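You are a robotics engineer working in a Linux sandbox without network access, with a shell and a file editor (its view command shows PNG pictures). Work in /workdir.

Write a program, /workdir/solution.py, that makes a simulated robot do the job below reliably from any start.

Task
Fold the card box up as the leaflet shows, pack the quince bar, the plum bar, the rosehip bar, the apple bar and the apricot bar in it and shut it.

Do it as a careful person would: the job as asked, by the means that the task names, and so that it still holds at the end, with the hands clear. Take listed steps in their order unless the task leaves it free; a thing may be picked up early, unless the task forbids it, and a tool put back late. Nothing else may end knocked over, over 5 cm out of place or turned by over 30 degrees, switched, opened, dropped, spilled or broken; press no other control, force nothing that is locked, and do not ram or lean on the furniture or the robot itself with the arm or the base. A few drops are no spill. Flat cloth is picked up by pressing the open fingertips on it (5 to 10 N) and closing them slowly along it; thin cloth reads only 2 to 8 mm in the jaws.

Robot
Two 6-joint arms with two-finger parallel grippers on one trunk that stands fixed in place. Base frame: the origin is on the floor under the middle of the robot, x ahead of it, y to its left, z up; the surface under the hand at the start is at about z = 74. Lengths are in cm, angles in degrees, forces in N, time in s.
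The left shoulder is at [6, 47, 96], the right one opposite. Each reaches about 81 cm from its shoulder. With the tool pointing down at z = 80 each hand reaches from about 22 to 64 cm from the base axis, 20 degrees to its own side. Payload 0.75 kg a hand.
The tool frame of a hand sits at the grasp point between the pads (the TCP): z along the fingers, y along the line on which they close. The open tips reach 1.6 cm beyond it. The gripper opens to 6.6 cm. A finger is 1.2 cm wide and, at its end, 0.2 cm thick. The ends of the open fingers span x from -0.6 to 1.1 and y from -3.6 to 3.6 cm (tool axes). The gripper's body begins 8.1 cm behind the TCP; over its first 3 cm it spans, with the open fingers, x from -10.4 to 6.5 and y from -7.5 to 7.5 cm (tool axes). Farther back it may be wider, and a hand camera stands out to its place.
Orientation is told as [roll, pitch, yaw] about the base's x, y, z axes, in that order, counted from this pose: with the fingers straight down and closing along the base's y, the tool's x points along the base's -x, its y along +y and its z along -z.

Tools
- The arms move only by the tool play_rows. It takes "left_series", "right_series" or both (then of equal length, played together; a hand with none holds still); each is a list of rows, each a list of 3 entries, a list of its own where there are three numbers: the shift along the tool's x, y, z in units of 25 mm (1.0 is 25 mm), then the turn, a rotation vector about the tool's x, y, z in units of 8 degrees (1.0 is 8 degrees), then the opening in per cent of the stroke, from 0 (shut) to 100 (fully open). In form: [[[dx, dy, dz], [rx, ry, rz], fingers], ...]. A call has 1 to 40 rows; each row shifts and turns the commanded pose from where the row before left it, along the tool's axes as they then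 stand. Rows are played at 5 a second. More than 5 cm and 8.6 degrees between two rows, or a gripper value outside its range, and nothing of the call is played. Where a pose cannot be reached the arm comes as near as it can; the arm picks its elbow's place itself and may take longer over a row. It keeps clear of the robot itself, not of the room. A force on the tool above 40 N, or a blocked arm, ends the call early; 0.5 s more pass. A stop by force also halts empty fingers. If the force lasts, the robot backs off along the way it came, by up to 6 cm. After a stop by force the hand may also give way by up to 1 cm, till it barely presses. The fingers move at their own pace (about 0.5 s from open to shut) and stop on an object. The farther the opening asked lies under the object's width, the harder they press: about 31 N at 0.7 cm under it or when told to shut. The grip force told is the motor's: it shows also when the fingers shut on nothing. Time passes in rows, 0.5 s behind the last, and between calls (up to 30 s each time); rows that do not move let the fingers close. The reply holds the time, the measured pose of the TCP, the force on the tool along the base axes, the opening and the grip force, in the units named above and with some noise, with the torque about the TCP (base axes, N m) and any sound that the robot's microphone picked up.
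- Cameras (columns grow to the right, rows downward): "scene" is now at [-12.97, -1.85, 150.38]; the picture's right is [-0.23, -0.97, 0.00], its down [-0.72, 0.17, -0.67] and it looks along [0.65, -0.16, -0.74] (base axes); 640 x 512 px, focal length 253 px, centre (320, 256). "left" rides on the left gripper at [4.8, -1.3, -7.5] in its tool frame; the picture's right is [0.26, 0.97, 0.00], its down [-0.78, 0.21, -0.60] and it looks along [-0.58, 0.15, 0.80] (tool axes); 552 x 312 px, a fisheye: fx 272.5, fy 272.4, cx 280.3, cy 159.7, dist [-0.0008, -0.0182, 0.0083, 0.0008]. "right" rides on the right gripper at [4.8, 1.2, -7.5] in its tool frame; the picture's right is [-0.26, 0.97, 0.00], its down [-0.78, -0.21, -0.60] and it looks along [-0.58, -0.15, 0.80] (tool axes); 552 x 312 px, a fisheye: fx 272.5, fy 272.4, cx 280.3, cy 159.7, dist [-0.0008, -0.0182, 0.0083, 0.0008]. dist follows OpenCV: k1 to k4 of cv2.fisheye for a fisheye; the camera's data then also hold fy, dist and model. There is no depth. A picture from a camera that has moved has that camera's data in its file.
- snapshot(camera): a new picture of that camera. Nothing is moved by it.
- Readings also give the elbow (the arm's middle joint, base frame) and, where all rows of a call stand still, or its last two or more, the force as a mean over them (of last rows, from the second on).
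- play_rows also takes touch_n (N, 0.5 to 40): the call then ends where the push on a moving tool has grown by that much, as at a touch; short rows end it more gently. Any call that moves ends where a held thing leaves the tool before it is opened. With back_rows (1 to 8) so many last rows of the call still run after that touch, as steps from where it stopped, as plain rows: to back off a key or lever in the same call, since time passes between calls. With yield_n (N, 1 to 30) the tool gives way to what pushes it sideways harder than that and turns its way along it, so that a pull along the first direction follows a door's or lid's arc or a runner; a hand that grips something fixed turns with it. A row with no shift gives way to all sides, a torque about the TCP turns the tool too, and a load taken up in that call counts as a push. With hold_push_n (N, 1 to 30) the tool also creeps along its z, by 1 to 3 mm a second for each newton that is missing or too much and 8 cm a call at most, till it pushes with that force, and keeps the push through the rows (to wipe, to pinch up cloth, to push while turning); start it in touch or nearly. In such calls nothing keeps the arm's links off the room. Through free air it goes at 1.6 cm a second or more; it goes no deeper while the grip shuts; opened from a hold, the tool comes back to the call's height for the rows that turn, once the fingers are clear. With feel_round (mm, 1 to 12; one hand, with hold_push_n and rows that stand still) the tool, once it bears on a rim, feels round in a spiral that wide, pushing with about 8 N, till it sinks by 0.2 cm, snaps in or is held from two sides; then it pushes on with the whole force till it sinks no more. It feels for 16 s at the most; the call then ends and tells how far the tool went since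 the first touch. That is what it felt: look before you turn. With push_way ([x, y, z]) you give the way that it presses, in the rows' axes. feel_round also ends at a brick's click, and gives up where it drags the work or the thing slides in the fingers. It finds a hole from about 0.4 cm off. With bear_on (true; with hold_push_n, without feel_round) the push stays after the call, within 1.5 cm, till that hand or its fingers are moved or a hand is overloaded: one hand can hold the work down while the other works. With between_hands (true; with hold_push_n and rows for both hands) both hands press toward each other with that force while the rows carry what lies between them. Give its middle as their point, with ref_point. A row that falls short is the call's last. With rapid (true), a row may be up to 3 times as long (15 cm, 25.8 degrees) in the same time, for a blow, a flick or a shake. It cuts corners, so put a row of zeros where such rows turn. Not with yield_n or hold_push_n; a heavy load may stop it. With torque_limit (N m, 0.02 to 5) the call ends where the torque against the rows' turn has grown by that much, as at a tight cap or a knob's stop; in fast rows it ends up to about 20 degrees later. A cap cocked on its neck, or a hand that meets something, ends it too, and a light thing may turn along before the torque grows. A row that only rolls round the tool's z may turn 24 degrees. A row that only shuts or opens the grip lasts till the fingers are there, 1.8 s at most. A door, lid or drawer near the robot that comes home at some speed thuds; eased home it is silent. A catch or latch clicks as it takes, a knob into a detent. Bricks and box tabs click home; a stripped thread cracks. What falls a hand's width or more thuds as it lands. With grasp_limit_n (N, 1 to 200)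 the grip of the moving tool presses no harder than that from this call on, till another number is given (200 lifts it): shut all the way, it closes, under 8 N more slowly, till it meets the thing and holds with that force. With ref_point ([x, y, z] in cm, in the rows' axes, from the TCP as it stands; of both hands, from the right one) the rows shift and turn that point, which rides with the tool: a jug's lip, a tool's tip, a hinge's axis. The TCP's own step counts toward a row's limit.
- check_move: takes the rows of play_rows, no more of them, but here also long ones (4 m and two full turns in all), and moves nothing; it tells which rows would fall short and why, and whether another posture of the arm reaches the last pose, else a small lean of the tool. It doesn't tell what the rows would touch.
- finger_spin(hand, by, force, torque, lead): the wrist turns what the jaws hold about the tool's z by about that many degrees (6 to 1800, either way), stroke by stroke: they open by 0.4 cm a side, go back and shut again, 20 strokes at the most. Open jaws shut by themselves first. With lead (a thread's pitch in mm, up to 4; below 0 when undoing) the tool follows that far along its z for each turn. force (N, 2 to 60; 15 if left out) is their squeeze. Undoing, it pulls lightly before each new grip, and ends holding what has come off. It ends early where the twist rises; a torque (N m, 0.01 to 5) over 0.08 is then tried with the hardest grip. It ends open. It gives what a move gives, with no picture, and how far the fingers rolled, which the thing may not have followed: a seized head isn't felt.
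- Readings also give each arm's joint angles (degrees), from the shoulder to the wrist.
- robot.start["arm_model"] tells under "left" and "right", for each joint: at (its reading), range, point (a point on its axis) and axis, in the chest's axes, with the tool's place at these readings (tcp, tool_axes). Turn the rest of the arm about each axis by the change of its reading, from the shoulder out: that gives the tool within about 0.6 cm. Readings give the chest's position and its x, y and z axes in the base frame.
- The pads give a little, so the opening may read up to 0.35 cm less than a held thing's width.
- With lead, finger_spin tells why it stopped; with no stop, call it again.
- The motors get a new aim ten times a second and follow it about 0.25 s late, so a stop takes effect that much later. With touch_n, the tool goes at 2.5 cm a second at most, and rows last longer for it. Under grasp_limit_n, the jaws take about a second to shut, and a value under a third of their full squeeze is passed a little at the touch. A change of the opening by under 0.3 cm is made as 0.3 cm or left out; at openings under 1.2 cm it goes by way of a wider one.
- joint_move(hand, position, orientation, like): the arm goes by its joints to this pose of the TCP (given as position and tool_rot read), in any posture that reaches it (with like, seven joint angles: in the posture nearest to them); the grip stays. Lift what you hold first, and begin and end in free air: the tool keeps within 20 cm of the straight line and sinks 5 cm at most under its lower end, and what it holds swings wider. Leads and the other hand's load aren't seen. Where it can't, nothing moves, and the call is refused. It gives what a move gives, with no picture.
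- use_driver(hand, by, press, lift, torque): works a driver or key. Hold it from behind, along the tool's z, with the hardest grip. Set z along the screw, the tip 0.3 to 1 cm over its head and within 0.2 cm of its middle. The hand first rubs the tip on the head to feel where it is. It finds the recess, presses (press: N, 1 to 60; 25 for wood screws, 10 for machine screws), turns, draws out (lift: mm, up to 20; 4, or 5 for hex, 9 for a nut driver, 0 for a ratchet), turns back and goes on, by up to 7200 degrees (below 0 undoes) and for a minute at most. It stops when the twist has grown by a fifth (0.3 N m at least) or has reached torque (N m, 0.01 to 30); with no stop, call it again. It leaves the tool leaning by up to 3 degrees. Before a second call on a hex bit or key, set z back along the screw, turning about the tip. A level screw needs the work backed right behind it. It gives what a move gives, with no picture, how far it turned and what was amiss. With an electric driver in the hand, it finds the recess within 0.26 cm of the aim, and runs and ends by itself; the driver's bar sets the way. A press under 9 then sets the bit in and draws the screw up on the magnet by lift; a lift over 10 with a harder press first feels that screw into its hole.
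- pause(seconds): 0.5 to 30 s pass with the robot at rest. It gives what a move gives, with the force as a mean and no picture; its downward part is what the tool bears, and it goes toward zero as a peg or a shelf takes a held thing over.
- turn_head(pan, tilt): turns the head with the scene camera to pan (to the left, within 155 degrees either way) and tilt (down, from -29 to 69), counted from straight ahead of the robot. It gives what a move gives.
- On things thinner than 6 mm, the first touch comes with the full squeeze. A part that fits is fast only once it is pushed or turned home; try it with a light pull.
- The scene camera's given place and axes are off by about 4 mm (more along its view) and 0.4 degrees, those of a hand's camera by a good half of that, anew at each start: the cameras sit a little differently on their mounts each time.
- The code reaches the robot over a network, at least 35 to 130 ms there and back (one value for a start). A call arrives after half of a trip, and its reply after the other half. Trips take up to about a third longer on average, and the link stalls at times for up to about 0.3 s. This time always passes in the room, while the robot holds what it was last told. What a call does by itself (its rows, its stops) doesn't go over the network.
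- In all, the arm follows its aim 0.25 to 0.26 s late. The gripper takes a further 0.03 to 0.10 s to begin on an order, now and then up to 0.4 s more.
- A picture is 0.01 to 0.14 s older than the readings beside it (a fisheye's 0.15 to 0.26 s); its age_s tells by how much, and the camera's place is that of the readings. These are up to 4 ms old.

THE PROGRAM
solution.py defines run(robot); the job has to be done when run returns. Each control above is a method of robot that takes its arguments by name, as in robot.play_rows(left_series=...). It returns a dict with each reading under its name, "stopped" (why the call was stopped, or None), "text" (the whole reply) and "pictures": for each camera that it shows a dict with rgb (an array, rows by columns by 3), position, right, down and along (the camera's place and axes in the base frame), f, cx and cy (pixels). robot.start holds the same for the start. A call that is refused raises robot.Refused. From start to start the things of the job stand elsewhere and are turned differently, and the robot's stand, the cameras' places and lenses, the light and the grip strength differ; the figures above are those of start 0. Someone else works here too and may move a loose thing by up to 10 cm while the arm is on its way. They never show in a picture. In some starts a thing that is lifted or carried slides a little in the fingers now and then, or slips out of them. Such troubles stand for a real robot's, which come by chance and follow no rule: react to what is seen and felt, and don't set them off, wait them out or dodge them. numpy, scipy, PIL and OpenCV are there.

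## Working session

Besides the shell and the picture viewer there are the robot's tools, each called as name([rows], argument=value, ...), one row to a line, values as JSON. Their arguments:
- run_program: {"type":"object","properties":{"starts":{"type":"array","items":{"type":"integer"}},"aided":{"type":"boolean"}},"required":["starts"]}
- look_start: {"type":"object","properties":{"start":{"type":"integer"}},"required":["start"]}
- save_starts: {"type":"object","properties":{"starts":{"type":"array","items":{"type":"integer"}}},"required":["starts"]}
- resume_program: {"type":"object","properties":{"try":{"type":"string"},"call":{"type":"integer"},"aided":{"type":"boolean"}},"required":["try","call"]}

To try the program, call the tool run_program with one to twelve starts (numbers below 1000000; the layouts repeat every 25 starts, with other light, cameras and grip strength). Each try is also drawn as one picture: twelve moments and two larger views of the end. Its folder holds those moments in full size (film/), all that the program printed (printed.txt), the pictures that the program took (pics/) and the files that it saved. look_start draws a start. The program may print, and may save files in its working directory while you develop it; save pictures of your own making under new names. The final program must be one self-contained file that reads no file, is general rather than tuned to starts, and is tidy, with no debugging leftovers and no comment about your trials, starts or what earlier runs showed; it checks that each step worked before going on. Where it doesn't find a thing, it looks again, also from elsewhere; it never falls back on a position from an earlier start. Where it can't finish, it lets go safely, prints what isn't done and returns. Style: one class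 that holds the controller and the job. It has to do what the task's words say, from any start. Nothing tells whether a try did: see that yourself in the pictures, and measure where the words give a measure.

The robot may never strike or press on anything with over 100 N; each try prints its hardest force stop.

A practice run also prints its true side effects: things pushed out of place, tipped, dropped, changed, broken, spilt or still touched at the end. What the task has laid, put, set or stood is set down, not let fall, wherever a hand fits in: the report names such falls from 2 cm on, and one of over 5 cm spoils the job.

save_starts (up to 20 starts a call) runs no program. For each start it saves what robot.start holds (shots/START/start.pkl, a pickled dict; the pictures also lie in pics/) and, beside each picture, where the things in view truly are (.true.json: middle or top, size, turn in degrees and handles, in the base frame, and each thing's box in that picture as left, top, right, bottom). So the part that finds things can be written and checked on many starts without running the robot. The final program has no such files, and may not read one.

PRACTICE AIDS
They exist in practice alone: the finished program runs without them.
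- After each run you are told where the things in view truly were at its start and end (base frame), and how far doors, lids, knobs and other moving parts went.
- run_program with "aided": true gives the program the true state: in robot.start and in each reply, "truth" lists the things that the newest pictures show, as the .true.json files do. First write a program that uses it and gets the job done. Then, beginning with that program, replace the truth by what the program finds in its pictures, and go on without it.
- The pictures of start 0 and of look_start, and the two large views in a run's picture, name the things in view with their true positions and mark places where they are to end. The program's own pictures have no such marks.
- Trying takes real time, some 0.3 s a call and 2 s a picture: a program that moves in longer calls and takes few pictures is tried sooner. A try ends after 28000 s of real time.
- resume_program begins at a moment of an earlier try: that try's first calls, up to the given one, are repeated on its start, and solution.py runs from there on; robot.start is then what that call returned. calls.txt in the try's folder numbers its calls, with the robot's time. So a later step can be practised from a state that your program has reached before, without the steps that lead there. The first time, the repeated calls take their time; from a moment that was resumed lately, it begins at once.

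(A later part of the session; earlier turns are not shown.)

```bash
cd /workdir; ls; wc -l src/*; cat src/e_fold.py
```

```text
dev
pics
runs
shots
solution.py
src
start0
  155 src/a_maths.py
  363 src/b_things.py
  319 src/c_arms.py
  119 src/d_bars.py
  468 src/e_fold.py
 1424 total
    # ------------------------------------------------------------------ holding the box

    def wedge_pose(self, beyond, height, width=STROKE):
        """The left hand's pose with its lower fingertip this far beyond the inner wall's free edge."""
        R = tool_axes(self.box.axes @ (-Y * cos(42) - Z * sin(42)), -Z)
        return at(self.box, 1, 18.25 + beyond, height) - R @ fingertip(1, width), R

    def draw_near(self):
        """Drag the blank under a fingertip till the left hand reaches its front edge."""
        for _ in range(6):
            edge, yaw = at(self.box, 0, 18.25, 0), heading(self.box.axes)
            if self.reaches("left", *self.wedge_pose(1.5, 6), 56) and edge[0] > 32 and abs(yaw) < 28 and edge[1] > -12:
                return
            goal = thing(BOX, (38, -19, TABLE), turn(-3 * Z))

            def outcome(spot):
                it = self.box
                for left in range(8, 0, -1):
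                    arm, step = it.axes @ (spot + 8.5 * Y), (at(goal, spot) - at(it, spot)) / left
                    spin = turn(np.degrees(np.cross(arm, step)) / (arm @ arm + 14.5 ** 2))
                    it = thing(BOX, *swung((it.origin + step, it.axes), at(it, spot) + step, spin))
                return abs(heading(it.axes) + 3)

            spots = [spot for spot in grid((-5, 0, 5), np.arange(-21, 8, 3.5), 0) if not -15 < spot[1] < -8.5]
            spots = [spot for spot in spots if all(
                self.reaches("right", at(it, spot), self.outward("right", at(it, spot)), 55) for it in (self.box, goal))]
            self.check(spots, "the blank is out of reach")
            spot = min(spots, key=outcome)
            a, b = at(self.box, spot + 0.3 * Z), at(goal, spot + 0.3 * Z)
            self.press("right", a, self.outward("right", a), 0, 10)
            R = self.outward("right", b)
            push = -10 * Z + 4 * unit(b - a)
            self.move(0.8, right=[(*self.aim("right"), 0, push), (b - R @ fingertip(), R, 0, push)])
            self.shift("right", 8 * Z)
            self.rest("right")
            self.see_box()
        self.check(False, "the blank could not be drawn within reach")

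    def take_inner_wall(self):
        """While the right hand holds the floor down, the left gets a finger under the front edge and pinches it."""
        self.see_box()
        self.draw_near()
        self.press("right", at(self.box, 1, 0, 0.3), self.outward("right", self.box.origin), 0, 15)
        self.fly(left=(*self.wedge_pose(1.5, 6), 100))
        self.box = thing(BOX, *self.sighted("left"), self.box.angles)
        v = self.box.axes @ Y

        def stop(beyond, height, ahead=0, down=0):
            return (*self.wedge_pose(beyond, height), 100, -ahead * v - down * Z)

        self.move(left=[stop(1.2, 0.8)])
        self.move(0.25, left=[stop(1, 0.2, 0, 2), stop(0, 0.2, 2, 2), stop(0, 0.2, 7, 1)])
        self.move(0.25, left=[stop(0, 0.2, 7), stop(0, 1.2, 7, -1), stop(0.2, 1.2), stop(0.9, 1.2),
                              stop(0.7, 0.2, 0, 3), stop(0, 0.2, 3, 3), stop(-0.7, 0.2, 7, 3)])
        self.move(0.3, left=[stop(-1, 0.3, 5), stop(-3.5, 1.8, 4, -2)])
        self.move(0.4, left=[(*self.wedge_pose(-3.5, 1.8, 0.3), 0)])
        self.grip("left", 0, grasp_limit_n=200)
        self.shift("right", 8 * Z)
        self.rest("right")
        self.check(self.width("left") > 0.1, "the left hand did not get hold of the blank")
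        self.box.angles.update(HANDLE_BENDS)
        self.handle = self.aim("left")

    def sighted(self, hand):
        """The box's pose as a hand's own camera sees it."""
        self.wait(0.6)
        seen = fit([self.look(hand)], self.box, (0.3, 0.3, 0, 0, 0, 0.5), dict.fromkeys(CREASES, 3), (10, 6, 4, 3, 2))
        self.check(len(seen.matched) > 15, "the box is not where it was")
        return seen.origin, seen.axes

    def take_front_wall(self):
        """The left hand pinches the locked front wall from above."""
        self.see_box()
        R = tool_axes(self.box.axes @ (X * sin(15) - Z * cos(15)), self.box.axes @ Y)
        p = at(self.box, 0, 9.33, 1.5) - R @ fingertip()
        self.fly(left=(p + 6 * Z, R, 55))
        self.move(left=[(p, R)])
        self.grip("left", 0, grasp_limit_n=200)
        self.check(0.5 < self.width("left") < 1.3, "the left hand did not get hold of the front wall")
        self.handle = p, R

    def place(self, x, y, yaw):
        """The left hand takes the box, unless it has it, and brings it to this place; gives the view of it."""
        for _ in range(4):
            if not self.handle:
                self.take_front_wall() if self.box.angles.get("inner wall", 0) > 80 else self.take_inner_wall()
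            goal, (p, R) = np.array([x, y, TABLE]), self.handle
            p1, R1 = swung((p + goal - self.box.origin, R), goal, turn(Z * yaw) @ self.box.axes.T)
            self.move(1.5, 4, left=[(p + Z, R), (p1 + Z, R1), (p1, R1)])
            self.handle, self.box = (p1, R1), thing(BOX, goal, turn(Z * yaw), self.box.angles)
            view = self.see_box()
            if self.width("left") < 0.1:
                self.let_go("left")
            elif norm(self.box.origin - goal) < 1.3 and abs(heading(self.box.axes) - yaw) < 3.5:
                return view
        self.check(False, "the box could not be put in place")

    # ------------------------------------------------------------------ folding

    def pinch_upright(self, tipped, plate, crease, out, lean, flip):
        """The left hand tips the box, the right pinches a plate that then sticks out, and stands it up as the box comes down."""
        self.move(left=[tipped(t)[0] for t in (0.2, 0.5, 1)])
        R, t = frames(self.see_tipped(tipped(1)[1]))[BOX[plate].parent]
        parent = thing(BOX, t, R)
        now = max(0, self.box.angles.get(plate, 0))
        start, (along, face) = max(38, now), (turn(BOX[plate].axis * now) @ way for way in (out, Z))
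        p, R = pinch_pose(parent, crease + 0.7 * face, out, start, DEEP_PINCH, lean, flip, 5)
        ahead = p + parent.axes @ (4.5 * along + 1.5 * face)
        self.fly(right=(ahead - 3 * R[:, 2] + 2 * Z, R, 75))
        self.move(1, right=[(ahead, R), (p, R)])
        self.move(0.5, right=[(*pinch_pose(parent, crease, out, start, DEEP_PINCH, lean, flip, 1.5), 23)])
        self.grip("right", 0, grasp_limit_n=200)
        self.check(self.width("right") > 0.1, f"the right hand did not get hold of the {plate}")
        parts = np.linspace(0, 1, 12)[1:]
        self.move(3, 8, left=[tipped(1 - t)[0] for t in parts],
                  right=[pinch_pose(tipped(1 - t)[1], crease + 0.2 * Z, out, start + (90 - start) * t,
                                    DEEP_PINCH, lean, flip) for t in parts])

    def shift_pinch(self, name, held):
        """A deeply pinched plate is given a first set, so that it stays up while the fingers move toward its edge."""
        self.move(right=[held(fold, DEEP_PINCH) for fold in range(95, 116, 5)])
        self.wait(3)
        self.move(3, 7, right=[held(fold, DEEP_PINCH) for fold in (108, 101, 94, 88)])
        self.grip("right", 22)
        self.move(right=[held(88)])
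        self.grip("right", 0)
        self.check(self.width("right") > 0.1, f"the {name} slipped from the fingers")

    def tipping(self, pivot, axis, angle):
        """For a part of the way, the left hand's pose and the box, as they tip about a line on the table."""
        def tipped(part):
            swing = at(self.box, pivot, 0), turn(self.box.axes @ axis * angle * part)
            return swung(self.handle, *swing), thing(BOX, *swung((self.box.origin, self.box.axes), *swing), self.box.angles)
        return tipped

    def fold_side(self, name, place, flip):
        """Card springs back to three fifths of its fold, so a side is taken far beyond upright and held there."""
        self.place(*place)
        box, (p, R), out = self.box, self.handle, np.cross(Z, BOX[name].axis)
        crease, straight = BOX[name].crease - 2 * Y, turn(box.axes @ X * -24) @ R
        tip = swung((p + R @ fingertip(), R), at(box, 0, 9.67, 0.15), turn(box.axes @ X * -16))[0]
        rolling = self.tipping(-out[:2] * (13.25 if out[0] < 0 else 11.5), BOX[name].axis, 26)

        def tipped(part):
            it, ease = rolling(part)[1], 1 - (1 - part) ** 2
            it.angles.update({crease: angle * (1 - ease) + 3 * ease for crease, angle in HANDLE_BENDS.items()})
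            it.angles["front wall"] = 13
            axes = turn(turn_of(straight @ R.T) * ease) @ R
            held = (p + R @ fingertip()) * (1 - ease) + tip * ease - axes @ fingertip()
            return (it.origin + it.axes @ box.axes.T @ (held - box.origin) + 0.3 * ease * Z, it.axes @ box.axes.T @ axes), it

        def held(fold, reach=2.7, width=0.3):
            return pinch_pose(box, crease, out, fold, reach, -8, flip, width)

        def fork(fold, force):
            face, axes = box.axes @ (Z * cos(fold) - out * sin(fold)), held(136)[1]
            p, R = held(fold)
            return p + R @ fingertip(-flip, 0.3) - axes @ fingertip(-flip, 1.45), axes, 22, face * force

        self.pinch_upright(tipped, name, crease, out, -8, flip)
        self.shift_pinch(name, held)
        self.move(right=[held(fold) for fold in np.linspace(88, 136, 11)[1:]])
        self.grip("right", 22)
        self.move(0.3, right=[fork(139, 4), fork(154, 5)])
        self.grip("right", 22, fork(154, 5)[3] - 2 * Z)
        self.wait(8)
        self.move(3, 7, right=[fork(136, 2)] + [held(fold, width=1.45) for fold in np.linspace(136, 84, 8)[1:]])
        self.grip("right", 40)
        self.shift("right", 6 * Z)
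        end = name.split()[0]
        self.box.angles.update({name: 78, end + " front ear": -13, end + " back ear": -8})

    def fold(self, name, least, method, *details):
        """Fold a plate by one of these methods, and see that it stays folded by at least this much."""
        if not (self.retrying and self.see_fold(name) >= least):
            method(name, *details)
            self.rest("right")
            self.check(self.see_fold(name) >= least, f"the {name} did not stay folded")

    def fold_ear(self, name, place, flip):
        """The right hand pinches an ear from above and twists it in; a front ear is lifted over the wall top first."""
        self.place(*place)
        box, side, end = self.box, BOX[name].parent, np.sign(BOX[name].crease[1])
        out = np.cross(Z, BOX[side].axis)
        up, face = out * cos(87) + Z * sin(87), Z * cos(87) - out * sin(87)

        def held(it, fold, above=0):
            along = end * Y * cos(fold) + face * sin(fold)
            R = it.axes @ tool_axes(-up, np.cross(along, up) * flip)
            return at(it, BOX[side].crease + end * 9.33 * Y + 2.2 * up + 3.7 * along + above * Z) - R @ fingertip(), R

        def lifted(part, fold):
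            it, (p, R) = self.tipping((0, -9.66), X, 15)(part)[1], self.handle
            start = np.array(list(HANDLE_BENDS.values()))
            bends = start * (1 - part) + np.array([-5, 3, 5]) * part
            axes = turn(box.axes @ X * (15 * part + sum(bends - start))) @ R
            tip = p + R @ fingertip() + at(it, 9.67 * Y + wall_chain(*bends[:2])) - at(box, 9.67 * Y + wall_chain(*start[:2]))
            return (tip - axes @ fingertip(), axes, 0, -6 * part * Z), (*held(it, fold), 0, 6 * part * Z)

        first, over = box.angles[name], max(30, box.angles[name])
        self.fly(right=(*held(box, first, 6), 55))
        self.move(1.5, right=[held(box, first)])
        self.grip("right", 0)
        self.check(self.width("right") > 0.1, f"the right hand did not get hold of the {name}")
        if end > 0:
            for parts, folds in ((np.linspace(0, 1, 9)[1:], [first] * 8), ([1] * 7, np.linspace(first, over, 8)[1:]),
                                 (np.interp(range(21), (4, 16), (1, 0)), np.linspace(over, 152, 22)[1:])):
                left, right = zip(*map(lifted, parts, folds))
                self.move(3, 8, left=left, right=right)
        else:
            self.move(right=[held(box, fold) for fold in np.linspace(first, 152, 27)[1:]])
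        self.check(self.width("right") > 0.1, f"the {name} slipped from the fingers")
        self.wait(7)
        self.move(3, 8, right=[held(box, fold) for fold in np.linspace(152, 88, 11)[1:]])
        self.grip("right", 22)
        self.shift("right", 6 * Z)
        self.box.angles.update({name: 88, side: 86})

    def raise_front_wall(self):
        """The left hand bends the front wall up till a fingertip fits under it, and lets go."""
        (p, R), start, way = self.handle, np.array(list(HANDLE_BENDS.values())), []
        for t in np.linspace(0, 1, 10)[1:]:
            bends = start * (1 - t) + np.array([70, 7, 7]) * t
            axes = turn(self.box.axes @ X * sum(bends - start)) @ R
            tip = p + R @ fingertip() + self.box.axes @ (wall_chain(*bends[:2]) - wall_chain(*start[:2]))
            way.append((tip - axes @ fingertip(), axes))
        self.move(left=way)
        self.wait(4)
        self.move(2, 8, left=way[-2:3:-1])
        self.grip("left", 30)
        self.handle = None
        self.shift("left", -5.5 * self.aim("left")[1][:, 2])

    def fold_front_wall(self):
        """With the floor held down, the left hand ploughs the inner wall over the ears and clicks its tabs home."""
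        curled = self.box.angles["front wall"] > 30
        if curled:
            self.see_box([dict(zip(HANDLE_BENDS, (front, 50, 40))) for front in range(40, 91, 10)])
        else:
            self.place(37, -8, -5)
            self.clicks = 0
        box, v = self.box, self.box.axes @ Y
        self.press("right", at(box, 0, -2.5, 0.3), tool_axes(v * sin(30) - Z * cos(30), box.axes @ X), 100, 20)

        def finger(y, z, lean, width, side=-1):
            R = tool_axes(-v * sin(lean) - Z * cos(lean), v * cos(lean) - Z * sin(lean))
            return at(box, 0, y, z) - R @ fingertip(side, width), R, width / STROKE * 100

        def rising(radius, a):
            lean = np.interp(a, (50, 85, 115), (45, 28, 15))
            return (*finger(9.67 + radius * cos(a), 0.15 + radius * sin(a), lean, 0), 1.3 * (Z * cos(a) - v * sin(a)))

        def ploughing(a):
            top, push = np.interp(a, (90, 120, 190, 230), (90, 105, 170, 180)), np.array([-sin(a), cos(a)])
            y, z = ((9.67, 4.25) + 0.68 * np.array([cos(top), sin(top)]) + 2.5 * np.array([cos(a), sin(a)])
                    - push * np.interp(a, (90, 180, 270), (0.35, 0.2, 0.15)))
            lean = np.interp(a, (90, 180, 225), (28, 10, 6))
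            width = np.interp(a, (90, 140, 180, 205, 225, 250, 270), (0, 3, 5, 4.2, 3.3, 2.1, 1.1))
            return (*finger(y, z, lean, width), (v * push[0] * (a < 180) + Z * push[1]) * np.interp(a, (90, 115), (1.5, 4)))

        if curled:
            self.fly(left=finger(19.5, 9, 45, 0))
            self.move(left=[finger(19.5, 2, 45, 0)] + [rising(5.5, a) for a in range(15, 116, 5)] + [ploughing(180)])
        else:
            self.raise_front_wall()
            self.move(left=[finger(21, 6, 45, 0), finger(19.5, 2, 45, 0), rising(7.3, 15)])
            self.box.angles.update(zip(HANDLE_BENDS, (50, 50, 40)))
            self.move(left=[rising(np.interp(a, (50, 85), (7.2, 7)), a) for a in np.linspace(20, 85, 10)])
        for a in range(180 if curled else 90, 270, 30):
            self.move(left=[ploughing(b) for b in np.linspace(a, a + 30, 6)[1:]])
        self.grip("left", 40)
        self.move(0.5, left=[(*finger(9.85, 1.1, 0, 2.6, 1), -2 * Z)])
        self.grip("left", 0, -3 * v)
        for lean in (9, -3) * 6:
            self.move(1, 3, left=[(*finger(9.85, 1.1, lean, 1.3, 1)[:2], 0, -3 * v)])
            if self.clicks >= 2 and lean < 0:
                break
        self.grip("left", 50)
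        self.shift("left", 7 * Z)
        self.shift("right", 9 * Z)
        self.rest(*HANDS)
        self.check(self.clicks >= 2, "the front wall's tabs did not click home")
        self.box.angles.update(zip(HANDLE_BENDS, (89, 80, 99)))

    def fold_lid_part(self, name, place, tipping, lean, flip, most):
        """Fold a wing or the flap over to the angle most while the lid still lies on the table."""
        self.place(*place)
        box, out = self.box, np.cross(Z, BOX[name].axis)
        crease = BOX[name].crease - 23 * Y * abs(out[0])
        self.pinch_upright(self.tipping(tipping[0], BOX[name].axis, tipping[1]), name, crease, out, lean, flip)

        def held(fold, reach=2.0 if most > 125 else DEEP_PINCH):
            return pinch_pose(box, crease, out, fold, reach, lean, flip)

        if most > 125:
            self.shift_pinch(name, held)
        self.move(right=[held(fold) for fold in np.arange(most, 90, -5)[::-1]])
        self.check(self.width("right") > 0.1, f"the {name} slipped from the fingers")
        self.wait(5)
        self.move(3, 7, right=[held(fold) for fold in np.linspace(most, SPRING_BACK * most + 5, 9)[1:]])
        self.grip("right", 30)
        self.shift("right", -4 * self.aim("right")[1][:, 2], 4 * Z)
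        self.box.angles[name] = SPRING_BACK * most

    def flatten_flap(self, name):
        """One fingertip stands on the lid while the other draws the flap nearly flat, so that it stays upright."""
        self.place(36, -4, 10)
        box, v = self.box, self.box.axes @ Y

        def clamp(lean, width, above=0, force=14):
            R = pinch_pose(box, BOX[name].crease, -Y, 90 + lean, 1, 0, 1)[1]
            load = -force * (Z - v * 0.15 * (width < 6))
            return at(box, 0, -28, 0.3 + above) - R @ fingertip(1, width), R, width / STROKE * 100, load

        self.fly(right=clamp(15, 6.4, 6)[:3])
        self.move(1, right=[clamp(15, 6.4, 1, 0), clamp(15, 6.4, 0, 0), clamp(15, 6.4)])
        for lean, width in ((22, 5), (25, 3.7), (20, 2.8), (10, 2.2)):
            self.move(0.3, 2, right=[clamp(lean, width)])
        self.wait(6)
        self.move(0.6, right=[clamp(22, 5), clamp(15, 6.4), clamp(15, 6.4, 6, 0)])
        self.box.angles[name] = 102

    def on_lid(self, angles, u, along, depth):
        """A point this far along the lid from its crease and this deep inside it, and the lid's inner normal."""
        R, t = frames(bent(self.box, angles))["lid"]
        return R @ (u, -13.74 - along, depth) + t, R @ Z

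    def raise_lid(self):
        """The right hand's lower finger goes under the lid and swings it up about the back wall's crease."""
        if self.retrying and self.see_lid() >= 35:
            return self.let_go("left")
        self.place(34.5, -0.5, -5)
        v = self.box.axes @ Y

        def finger(point, elevation):
            R = tool_axes(v * cos(elevation) - Z * sin(elevation), Z)
            return point - R @ fingertip(-1, STROKE), R, 100

        def under(back, lid, along, elevation):
            return finger(self.on_lid({"back wall": back, "lid": lid}, 0, along, -0.3)[0], elevation)

        self.fly(right=finger(at(self.box, 0, -38, 12), 25))
        self.move(left=[self.tipping((0, 9.82), X, -10)(1)[0]], right=[finger(at(self.box, 0, -37, 3.5), 25)])
        self.move(right=[finger(at(self.box, 0, -28.5, 3.5), 25)])
        self.move(1, left=[self.handle], right=[under(18, 5, 14.8, 25)])
        self.move(right=[under(back, 10, np.interp(back, (18, 90), (14.8, 16)), np.interp(back, (30, 90), (25, 45)))
                         for back in np.linspace(18, 90, 17)[1:]] + [under(90, 25, 16, 45)])
        self.wait(6)
        self.move(right=[under(80, 20, 16, 40), under(65, 15, 16, 33), under(48, 10, 16, 25)])
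        away = -self.aim("right")[1][:, 2]
        self.shift("right", 7 * away - Z, 2 * away + 7 * Z)
        self.let_go("left")
        self.rest("right")
        self.box.angles.update(lid_angles(48))
        self.check(self.see_lid() >= 35, "the lid did not stay up")

    def shut_lid(self):
        """Push the lid over, squeeze its sprung wings in between both hands, and press it down."""
        self.place(35, -7, -10)

        def point(opened, u, depth=2.35):
            return self.on_lid(lid_angles(opened), u, 14, depth)

        def right(opened, u, force=0):
            roll, elevation = np.interp(opened, (40, 90), (3, 21)), np.interp(opened, (75, 125, 180), (19, 42, 60))
            (tip, face), (across, v, _) = point(opened, u, STROKE * sin(roll)), self.box.axes.T
            closing = across * cos(roll) + face * sin(roll)
            z = v * cos(elevation) - Z * sin(elevation)
            R = tool_axes(z - closing * (z @ closing), -closing)
            return tip - R @ fingertip(-1, STROKE), R, 100, -force * across

        def left(opened, u, force=0):
            across, v, _ = self.box.axes.T
            R = tool_axes(0.57 * across - 0.15 * v - 0.8 * Z, v)
            return point(opened, -u - 0.15)[0] - R @ fingertip(), R, 0, force * across

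        (p, R, *_), (across, v, _) = right(40, 11.5), self.box.axes.T
        self.fly(right=(p - 7 * R[:, 2] + 2 * across, R, 100))
        self.move(right=[right(opened, 11.5) for opened in np.linspace(40, 119, 15)])
        self.grip("left", 60)
        self.shift("left", 3.3 * Z + v, 0.7 * Z + 6 * v)
        self.handle = None
        self.box.angles.update(lid_angles(119))
        self.see_box()
        p, R, *_ = left(119, 14)
        self.fly(left=(p + 9 * v, R, 0))
        self.move(left=[left(119, 14), left(119, 11.3)], right=[right(119, 11.3)])
        for u, force in ((9.9, 0), (9.7, 2), (9.4, 4), (9, 6), (8.5, 8)):
            self.move(0.25, left=[left(119, u, force)] * 2, right=[right(119, u, force)] * 2)
        way = np.linspace(119, 156, 13)[1:]
        self.move(left=[left(opened, 8.5, 8) for opened in way], right=[right(opened, 8.5, 8) for opened in way])
        self.move(0.4, left=[left(156, 9), left(156, 11.5)], right=[right(156, 9), right(156, 11.5)])
        self.shift("left", 8 * Z)
        self.rest("left")
        self.move(right=[right(opened, 11.5) for opened in np.linspace(156, 180, 9)[1:]])
        self.grip("right", 100, -5 * Z)
        self.wait(8)
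        self.shift("right", 12 * Z)
        self.rest("right")
        self.box.angles.update(lid_angles(180))
        self.check(self.see_lid() >= 175, "the lid did not stay shut")

    # ------------------------------------------------------------------ the whole job

    def let_go(self, hand):
        """A hand sets down a bar that it still has, opens, draws back and rests."""
        if self.width(hand) > 3.5 and self.arms[hand].grip == 0 and self.reply[hand + "_finger_force"] > 2:
            p, R = self.aim(hand)
            with suppress(RuntimeError):
                self.play({hand: self.trace(hand, [(p + Z * (TABLE + 2 - p[2]), R)], 0.5, 5)}, touch_n=5)
        self.grip(hand, min(100, max(self.arms[hand].grip, (self.width(hand) + 2) / STROKE * 100)))
        p, R = self.aim(hand)
        with suppress(RuntimeError):
            self.shift(hand, -5 * R[:, 2], 5 * Z)
        self.handle = None if hand == "left" else self.handle
        self.rest(hand)

    def recover(self, keep_box):
        """After a trouble the hands draw back; the left may keep its hold on the box, which it lays down."""
        for hand in HANDS[::-1]:
            for _ in range(3):
                with suppress(RuntimeError, self.robot.Refused):
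                    if hand == "left" and self.handle:
                        self.move(left=[self.handle])
                    if not (self.resting(hand) or hand == "left" and self.handle and keep_box and self.width(hand) > 0.1):
                        self.let_go(hand)
                    break

    def steps(self):
        fold, side, ear, part = self.fold, self.fold_side, self.fold_ear, self.fold_lid_part
        return [
            ("look at the blank", self.calibrate),
            ("clear the work area", self.clear_work_area),
            ("fold the near side", lambda: fold("near side", 68, side, (39.5, -17, -4), -1)),
            ("fold the far side", lambda: fold("far side", 68, side, (36, -19, -15), 1)),
            ("fold the far front ear", lambda: fold("far front ear", 75, ear, (35, -21.5, -10), 1)),
            ("fold the far back ear", lambda: fold("far back ear", 75, ear, (35, -21.5, -10), 1)),
            ("fold the near front ear", lambda: fold("near front ear", 75, ear, (41.5, -17, 0), -1)),
            ("fold the near back ear", lambda: fold("near back ear", 75, ear, (41.5, -17, 0), -1)),
            ("lock the front wall", self.fold_front_wall),
            ("fold the near wing", lambda: fold("near wing", 55, part, (36, -4, 10), ((11.9, 0), 20), -10, -1, 118)),
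            ("fold the flap", lambda: fold("flap", 65, part, (36, -4, 10), ((0, 9.82), 10), 0, 1, 138)),
            ("crease the flap", lambda: fold("flap", 95, self.flatten_flap)),
            ("fold the far wing", lambda: fold("far wing", 55, part, (40, -4, -18), ((-10.3, 0), 20), -10, 1, 115)),
            ("raise the lid", self.raise_lid),
            ("pack the bars", self.pack),
            ("shut the box", self.shut_lid),
        ]

    def run(self):
        steps = self.steps()
        for done, (text, step) in enumerate(steps):
            for tried in range(TRIES):
                self.retrying = tried > 0
                try:
                    step()
                    break
                except (RuntimeError, self.robot.Refused) as trouble:
                    print(f"Trouble with the step '{text}': {trouble}.")
                    self.recover(keep_box=tried < TRIES - 1)
            else:
                print("Not done: " + ", ".join(text for text, _ in steps[done:]) + ".")
                return
        print("The box is folded, packed and shut.")


def run(robot):
    BoxJob(robot).run()
```

```bash
cd /workdir; cat src/c_arms.py
```

```text
# ---------------------------------------------------------------------- the job

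REST = {"left": np.array([30.0, 38, 98]), "right": np.array([32.0, -42, 98])}
# tool poses (x, y, z, roll, pitch, yaw) from which a hand looks at the flat blank to learn its errors
VIEWPOINTS = {
    "left": [(27, 13, 90, -20, -30, -50), (32, 12, 89, -30, 5, -80), (41, 14, 87, -55, -35, -30),
             (36, 12, 94, -5, -35, -140), (34, -2, 93, 55, 0, -95), (39, -9, 86, -10, 50, 140),
             (38, -7, 89, -25, 45, 45)],
    "right": [(30, -38, 93, 20, 0, -5), (43, -41, 85, 30, -30, 65), (44, -25, 94, 60, 20, -130),
              (30, -11, 94, 40, 30, -130), (32, -19, 89, -45, 25, 20), (36, -9, 93, -30, 15, -90),
              (44, -42, 96, -45, 35, -140)],
}
CREASES = [name for name, plate in BOX.items() if norm(plate.axis)]
HANDLE_BENDS = {"front wall": 18, "wall top": 11, "inner wall": 12}
SPRING_BACK = 0.585  # the part of a fold that card keeps
DEEP_PINCH = 1.05    # how near to its crease the fingertips first take a plate
TRIES = 5
PARK_LINE = 17.0
PACK_TILT = 25
HOVER = np.array([1.0, 0, -6.5])  # where, in its own axes, a hand stands back from a bar to look at it
SLOTS = np.array([(0, -0.4), (-4.8, -5), (4.8, -5), (-4.8, 4.2), (4.8, 4.2)])


class BoxJob:
    """Drives both arms and does the job. A check that fails raises RuntimeError; run() then tries again."""

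    def __init__(self, robot):
        self.robot = robot
        self.reply = robot.start
        self.arms = {hand: self.make_arm(hand) for hand in HANDS}
        self.scene_errors = np.zeros(6)
        self.box = thing(BOX, (40, -18, TABLE), np.eye(3))
        self.handle = None
        self.bars = []
        self.packed = []
        self.clicks = 0
        self.retrying = False

    def check(self, good, trouble):
        if not good:
            raise RuntimeError(trouble)

    # ------------------------------------------------------------------ arms

    def make_arm(self, hand):
        start = self.robot.start
        model, chest, picture = start["arm_model"][hand], np.array(start["chest position"]), start["pictures"][hand]
        arm = SimpleNamespace(
            q0=np.array(model["at"])[JOINTS], points=np.array(model["point"])[JOINTS] + chest,
            axes=unit(np.array(model["axis"])[JOINTS]), limits=np.array(model["range"])[JOINTS],
            p0=np.array(model["tcp"]) + chest, R0=Rotation.from_matrix(np.array(model["tool_axes"]).T).as_matrix(),
            errors=np.zeros(18), grip=100.0, effort=1.0)
        arm.shoulder = arm.points[1]
        arm.mount = arm.R0.T @ (picture["position"] - arm.p0), arm.R0.T @ camera_axes(picture)
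        self.settle(arm, arm.q0)
        return arm

    def settle(self, arm, q):
        """Note that an arm has come to stand at these joint readings, under a command that is only roughly known."""
        arm.q, arm.way, arm.load = q, np.zeros(6), np.zeros(3)
        arm.sent, arm.adrift = forward(arm, q - sag(arm, q))[:2], True

    def read_joints(self, hand):
        rough = np.array(self.reply[hand + "_joint angles"])[JOINTS]
        R = Rotation.from_euler("xyz", self.reply[hand + "_tool_rot"], degrees=True).as_matrix() @ TOOL_DOWN
        fine = inverse(self.arms[hand], np.array(self.reply[hand + "_position"]), R, rough)
        return fine if fine is not None and np.abs(fine - rough).max() < 0.5 else rough

    def pose(self, hand):
        """Where the tool is."""
        return true_pose(self.arms[hand], self.read_joints(hand))

    def aim(self, hand):
        """Where the tool was last asked to be."""
        return true_pose(self.arms[hand], self.arms[hand].q)

    def resting(self, hand):
        return norm(self.aim(hand)[0] - REST[hand]) < 1

    def width(self, hand):
        return self.reply[hand + "_gripper_width"]

    def reaches(self, hand, p, R, most=56.5):
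        q = posture(self.arms[hand], p, R) if 26 < stretch(self.arms[hand], p, R) < most else None
        return q is not None and q[4] > 15 and abs(q[5]) < 160

    def trace(self, hand, stops, step, swing):
        """Joints, grip and load row by row along straight lines through stops of (p, R[, grip[, load]])."""
        arm = self.arms[hand]
        (p0, R0), grip0, load0, q, rows = self.aim(hand), arm.grip, arm.load, arm.q, []
        for p, R, *more in stops:
            grip, load = more[0] if more else grip0, more[1] if len(more) > 1 else np.zeros(3)
            spin = turn_of(R0.T @ R)
            count = int(max(norm(p - p0) / step, norm(spin) / swing) - 1e-3) + 1
            for t in np.arange(1, count + 1) / count:
                q = joints_for(arm, p0 + (p - p0) * t, R0 @ turn(spin * t), q)
                self.check(q is not None, f"the {hand} hand cannot reach {np.round(p, 1)}")
                rows.append((q, grip0 + (grip - grip0) * t, load0 + (load - load0) * t))
            p0, R0, grip0, load0 = p, R, grip, load
        return rows

    def encode(self, hand, rows):
        """Rows for play_rows; each leads by what friction, weight and the wanted push hold back."""
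        arm, series = self.arms[hand], []
        for q, grip, load in rows:
            arm.way = np.clip(arm.way + (q - arm.q) / 0.06, -1, 1)
            torque = np.degrees(forward(arm, q + arm.errors[:6])[2][:3].T @ load) * arm.effort / 100
            p, R, _ = forward(arm, q + arm.way * JOINT_DRAG - sag(arm, q) + torque / JOINT_STIFFNESS)
            shift, spin = arm.sent[1].T @ (p - arm.sent[0]), turn_of(arm.sent[1].T @ R)
            part = min(1, 4.9 / max(norm(shift), 1e-9), 8.5 / max(norm(spin), 1e-9))
            series.append([list(shift * part / 2.5), list(spin * part / 8), float(np.clip(grip, 0, 100))])
            arm.sent = arm.sent[0] + arm.sent[1] @ shift * part, arm.sent[1] @ turn(spin * part)
            arm.q, arm.grip, arm.load = q, grip, load
        return series

    def play(self, rows, **options):
        """Play rows of joints for one hand or both.

        Card that slides off a finger is no reason to stop, and a hand that pushed too hard goes on more gently.
        """
        count, done, stops = max(len(r) for r in rows.values()), 0, 0
        rows = {hand: r + [r[-1]] * (count - len(r)) for hand, r in rows.items()}
        while done < count:
            series = {hand + "_series": self.encode(hand, r[done:done + 40]) for hand, r in rows.items()}
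            self.reply = self.robot.play_rows(**series, **options)
            self.clicks += self.reply["text"].count("click")
            trouble = self.reply["stopped"] or "out of reach" in self.reply["text"] and "a hand fell short of its aim"
            if not trouble:
                done += 40
                continue
            for hand, arm in self.arms.items():  # a stop resets the commands of both arms
                rows.setdefault(hand, [(arm.q, arm.grip, arm.load)] * count)
                self.settle(arm, self.read_joints(hand))
            stop, stops = re.search(r"row (\d+) \((\w+) hand.*(left the tool|passed its limit)", trouble), stops + 1
            self.check(stop and stops < 8, trouble)
            row, hand = done + int(stop[1]) - 1, stop[2]
            done = min(max(row, done + 1), count - 1)
            if stop[3] == "passed its limit":
                self.arms[hand].effort -= 0.25
                self.check(self.arms[hand].effort > 0.4 and max(norm(r[2]) for r in rows[hand]) > 5, trouble)

    def move(self, step=2.0, swing=5.0, **stops):
        self.play({hand: self.trace(hand, hand_stops, step, swing) for hand, hand_stops in stops.items()})

    def grip(self, hand, opening, load=np.zeros(3), **options):
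        self.play({hand: [(self.arms[hand].q, opening, load)]}, **options)

    def shift(self, hand, *steps):
        """Move a hand by these steps, one after the other, without turning it."""
        p, R = self.aim(hand)
        self.move(**{hand: [(p + by, R) for by in np.cumsum(steps, 0)]})

    def wait(self, seconds):
        self.reply = self.robot.pause(seconds=seconds)

    def fly(self, **goals):
        """Take hands through free air to (p, R[, grip]): the tip goes straight, the joints choose the turn."""
        rows = {}
        for hand, (p, R, *grip) in goals.items():
            arm, p0 = self.arms[hand], self.aim(hand)[0]
            goal = posture(arm, p, R)
            self.check(goal is not None, f"the {hand} hand cannot reach {np.round(p, 1)}")
            axes = [true_pose(arm, arm.q + (goal - arm.q) * t)[1] for t in np.linspace(0, 1, 9)]
            spin = sum(norm(turn_of(a.T @ b)) for a, b in zip(axes, axes[1:]))
            count, rows[hand] = int(max(norm(p - p0) / 3, spin / 6.5)) + 1, []
            for t in np.arange(1, count + 1) / count:
                q = arm.q + (goal - arm.q) * t
                straight = joints_for(arm, p0 + (p - p0) * t, true_pose(arm, q)[1], q)
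                near = straight is not None and np.abs(straight - q).max() < 30
                rows[hand].append((straight if near else q, grip[0] if grip else arm.grip, np.zeros(3)))
        self.play(rows)

    def rest(self, *hands):
        """Take hands out of the way; an arm whose command is no longer known exactly is given it anew."""
        self.fly(**{hand: (REST[hand], TOOL_DOWN, 100) for hand in hands})
        for hand in hands:
            arm = self.arms[hand]
            arm.effort = 1.0
            if arm.adrift:
                p, R = arm.sent
                angles = Rotation.from_matrix(R @ TOOL_DOWN).as_euler("xyz", degrees=True)
                self.reply = self.robot.joint_move(hand=hand, position=list(p), orientation=list(angles))
                arm.adrift = False

    def outward(self, hand, point):
        """Tool axes for touching a point from above; they lean the more the farther it is from the shoulder."""
        way = (point - self.arms[hand].shoulder) * (1, 1, 0)
        tilt = np.interp(norm(way), (30, 62), (0, 25))
        return tool_axes(unit(way) * sin(tilt) - Z * cos(tilt), np.cross(Z, way))

    def press(self, hand, point, R, opening, force):
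        p = point - R @ fingertip()
        self.fly(**{hand: (p + 8 * Z, R, opening)})
        self.move(1, **{hand: [(p + 0.5 * Z, R), (p, R), (p, R), (p, R, opening, -force * Z)]})

    # ------------------------------------------------------------------ eyes

    def look(self, camera="scene"):
        picture = self.robot.snapshot(camera=camera)["pictures"][camera]
        if camera == "scene":
            return make_view(picture, picture["position"] + self.scene_errors[:3],
                             turn(self.scene_errors[3:]) @ camera_axes(picture))
        arm = self.arms[camera]
        return make_view(picture, *camera_pose(arm, self.read_joints(camera), arm.errors))

    def look_from(self, hand, eye, target):
        """The view of a hand's camera from this place; the hand then rests again."""
        mount, ways = self.arms[hand].mount, []
        for spin in range(0, 360, 20):
            R = tool_axes(target - eye, turn(Z * spin) @ Y) @ turn(-12 * X) @ mount[1].T
            p = eye - R @ mount[0]
            if self.reaches(hand, p, R):
                q = posture(self.arms[hand], p, R)
                ways.append((abs(q[3]) + abs(q[5]) + 2 * abs(q[4] - 70), p, R))
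        self.check(ways, f"the {hand} hand's camera cannot get to {np.round(eye)}")
        self.fly(**{hand: (*min(ways, key=lambda way: way[0])[1:], 100)})
        self.wait(0.6)
        view = self.look(hand)
        self.rest(hand)
        return view

    def look_round(self):
        """Views of the table: the head's, and then those of hands that are at rest."""
        yield self.look()
        for hand, x, y in (("left", 40, 26), ("left", 42, 6), ("right", 40, -14)):
            if self.resting(hand):
                yield self.look_from(hand, np.array([x, y, 110.0]), np.array([x + 3, y - 3, TABLE]))

    def see_box(self, choices=()):
        """Find the box lying on the table, with the angles noted or one of these choices of angles; gives the view."""
        near = grid(np.arange(-2, 2.1, 0.8), np.arange(-2, 2.1, 0.8), 0, 0, 0, np.arange(-6, 7, 2))
        wide = grid(np.arange(-18, 19, 2.25), np.arange(-24, 25, 2.4), 0, 0, 0, np.arange(-56, 57, 7))
        bends = {name: 25 if any(name in angles for angles in choices) else 4 for name in CREASES}
        for view in self.look_round():
            guess = self.box
            fits = [fit([view], best_move(view, start, start.origin, near, 0.8), (2, 2, 0, 0, 0, 5), bends)
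                    for start in (guess, best_move(view, guess, guess.origin, wide, 1.6))]
            best = max(fits, key=lambda it: len(it.matched))
            if choices:
                guess = best_fold(view, thing(BOX, best.origin, best.axes, guess.angles), [{}, *choices])
                best = fit([view], guess, (2, 2, 0, 0, 0, 5), dict.fromkeys(CREASES, 4))
            if len(best.matched) > 0.3 * len(silhouette(best, view.position)[0]) and best.doubt[:2].max() < 0.25:
                self.box = thing(BOX, best.origin, best.axes, guess.angles)
                return view
        self.check(False, "the box is not to be seen")

    def see_tipped(self, expected):
        """The box as it hangs from the left hand, with the bends of its lid."""
        view = self.look()
        moves = grid(*[np.arange(-1.5, 1.6, 0.75)] * 2, 0, 0, 0, (-4, -2, 0, 2, 4))
        seen = fit([view], best_move(view, expected, expected.origin, moves, 0.8), (0.8, 0.8, 0.8, 3, 3, 3),
                   dict.fromkeys(CREASES, 2))
        self.check(len(seen.matched) > 80, "the box does not hang as it should")
        return seen

    def see_fold(self, name):
        """How far a plate is folded, as the right hand's camera sees it from above."""
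        plate = BOX[name]
        out = np.cross(Z, (BOX[plate.parent] if "ear" in name else plate).axis)
        self.see_box()
        view = self.look_from("right", at(self.box, plate.middle - 7 * out + 25 * Z), at(self.box, plate.middle - 2 * out))
        bends, reaches = dict.fromkeys(CREASES, 4), (10, 6, 4, 3, 2)
        seen = fit([view], self.box, (0.3, 0.3, 0, 0, 0, 0.5), {**bends, name: 25}, reaches)
        guess = best_fold(view, bent(seen, {name: self.box.angles.get(name, 0)}), [{}] + [{name: a} for a in range(0, 101, 5)])
        seen = fit([view], guess, (0.3, 0.3, 0, 0, 0, 0.5), bends, reaches)
        self.check(len(seen.matched) > 15, "the box is not where it was")
        self.box.angles[name] = seen.angles[name]
        return seen.angles[name]

    def see_lid(self):
        """How far the lid is swung over: 0 is flat and 180 is shut."""
        self.see_box([lid_angles(opened) for opened in range(0, 181, 6)])
        return self.box.angles["back wall"] + self.box.angles["lid"]

    def see_bars(self):
        """Find the bars, in the box and on the table; gives the head's view."""
        views, found = [], []
        for view in self.look_round():
            views.append(view)
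            found, packed = distinct(found + find_bars(view, self.box)), find_packed(views[0], self.box)
            if len(found) + len(packed) == len(WRAPPERS):
                self.packed = packed
            self.bars = found[:len(WRAPPERS) - len(self.packed)]
            if len(self.bars) + len(self.packed) == len(WRAPPERS):
                break
        return views[0]

    def calibrate(self):
        """Learn the errors of the head's camera and of both arms from the flat blank."""
        self.reply = self.robot.turn_head(pan=-8, tilt=50)
        self.rest(*HANDS)
        self.scene_errors = np.zeros(6)
        view = self.see_box()
        blank, loose = self.box, (5, 5, 5, 15, 15, 15)
        self.scene_errors, _ = camera_errors(lambda _, e: (view.position + e[:3], turn(e[3:]) @ view.axes),
                                             SCENE_ERRORS, blank, [sighting(view, fit([view], blank, loose))])
        for hand, arm in self.arms.items():
            arm.errors, sightings, misfits = np.zeros(18), [], []
            for *p, roll, pitch, yaw in VIEWPOINTS[hand]:
                R = Rotation.from_euler("xyz", (roll, pitch, yaw), degrees=True).as_matrix() @ TOOL_DOWN
                self.fly(**{hand: (np.array(p, float), R)})
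                self.wait(0.6)
                view = self.look(hand)
                span = np.linspace(-1, 1, 15) * (11 if len(sightings) < 3 else 4)
                moves = grid(0, 0, 0, span, span, span[1::3])
                moves[:, 3:] = moves[:, 3:] @ view.axes.T
                seen = fit([view], best_move(view, blank, view.position, moves, 0.7), loose, reaches=(14, 10, 6, 4, 3, 2))
                if len(seen.matched) > 60:
                    sightings.append(sighting(view, seen, self.read_joints(hand)))
                    while sightings:
                        arm.errors, misfits = camera_errors(lambda q, e: camera_pose(arm, q, e), ARM_ERRORS, blank, sightings)
                        if misfits.max() < 7:
                            break
                        del sightings[misfits.argmax()]
            self.rest(hand)
            self.check(len(sightings) >= 5, f"the {hand} hand's camera did not make out the blank")
        self.see_box()
        self.check(norm(self.box.origin - blank.origin) < 0.4, "the blank was moved while the hands looked at it")
```

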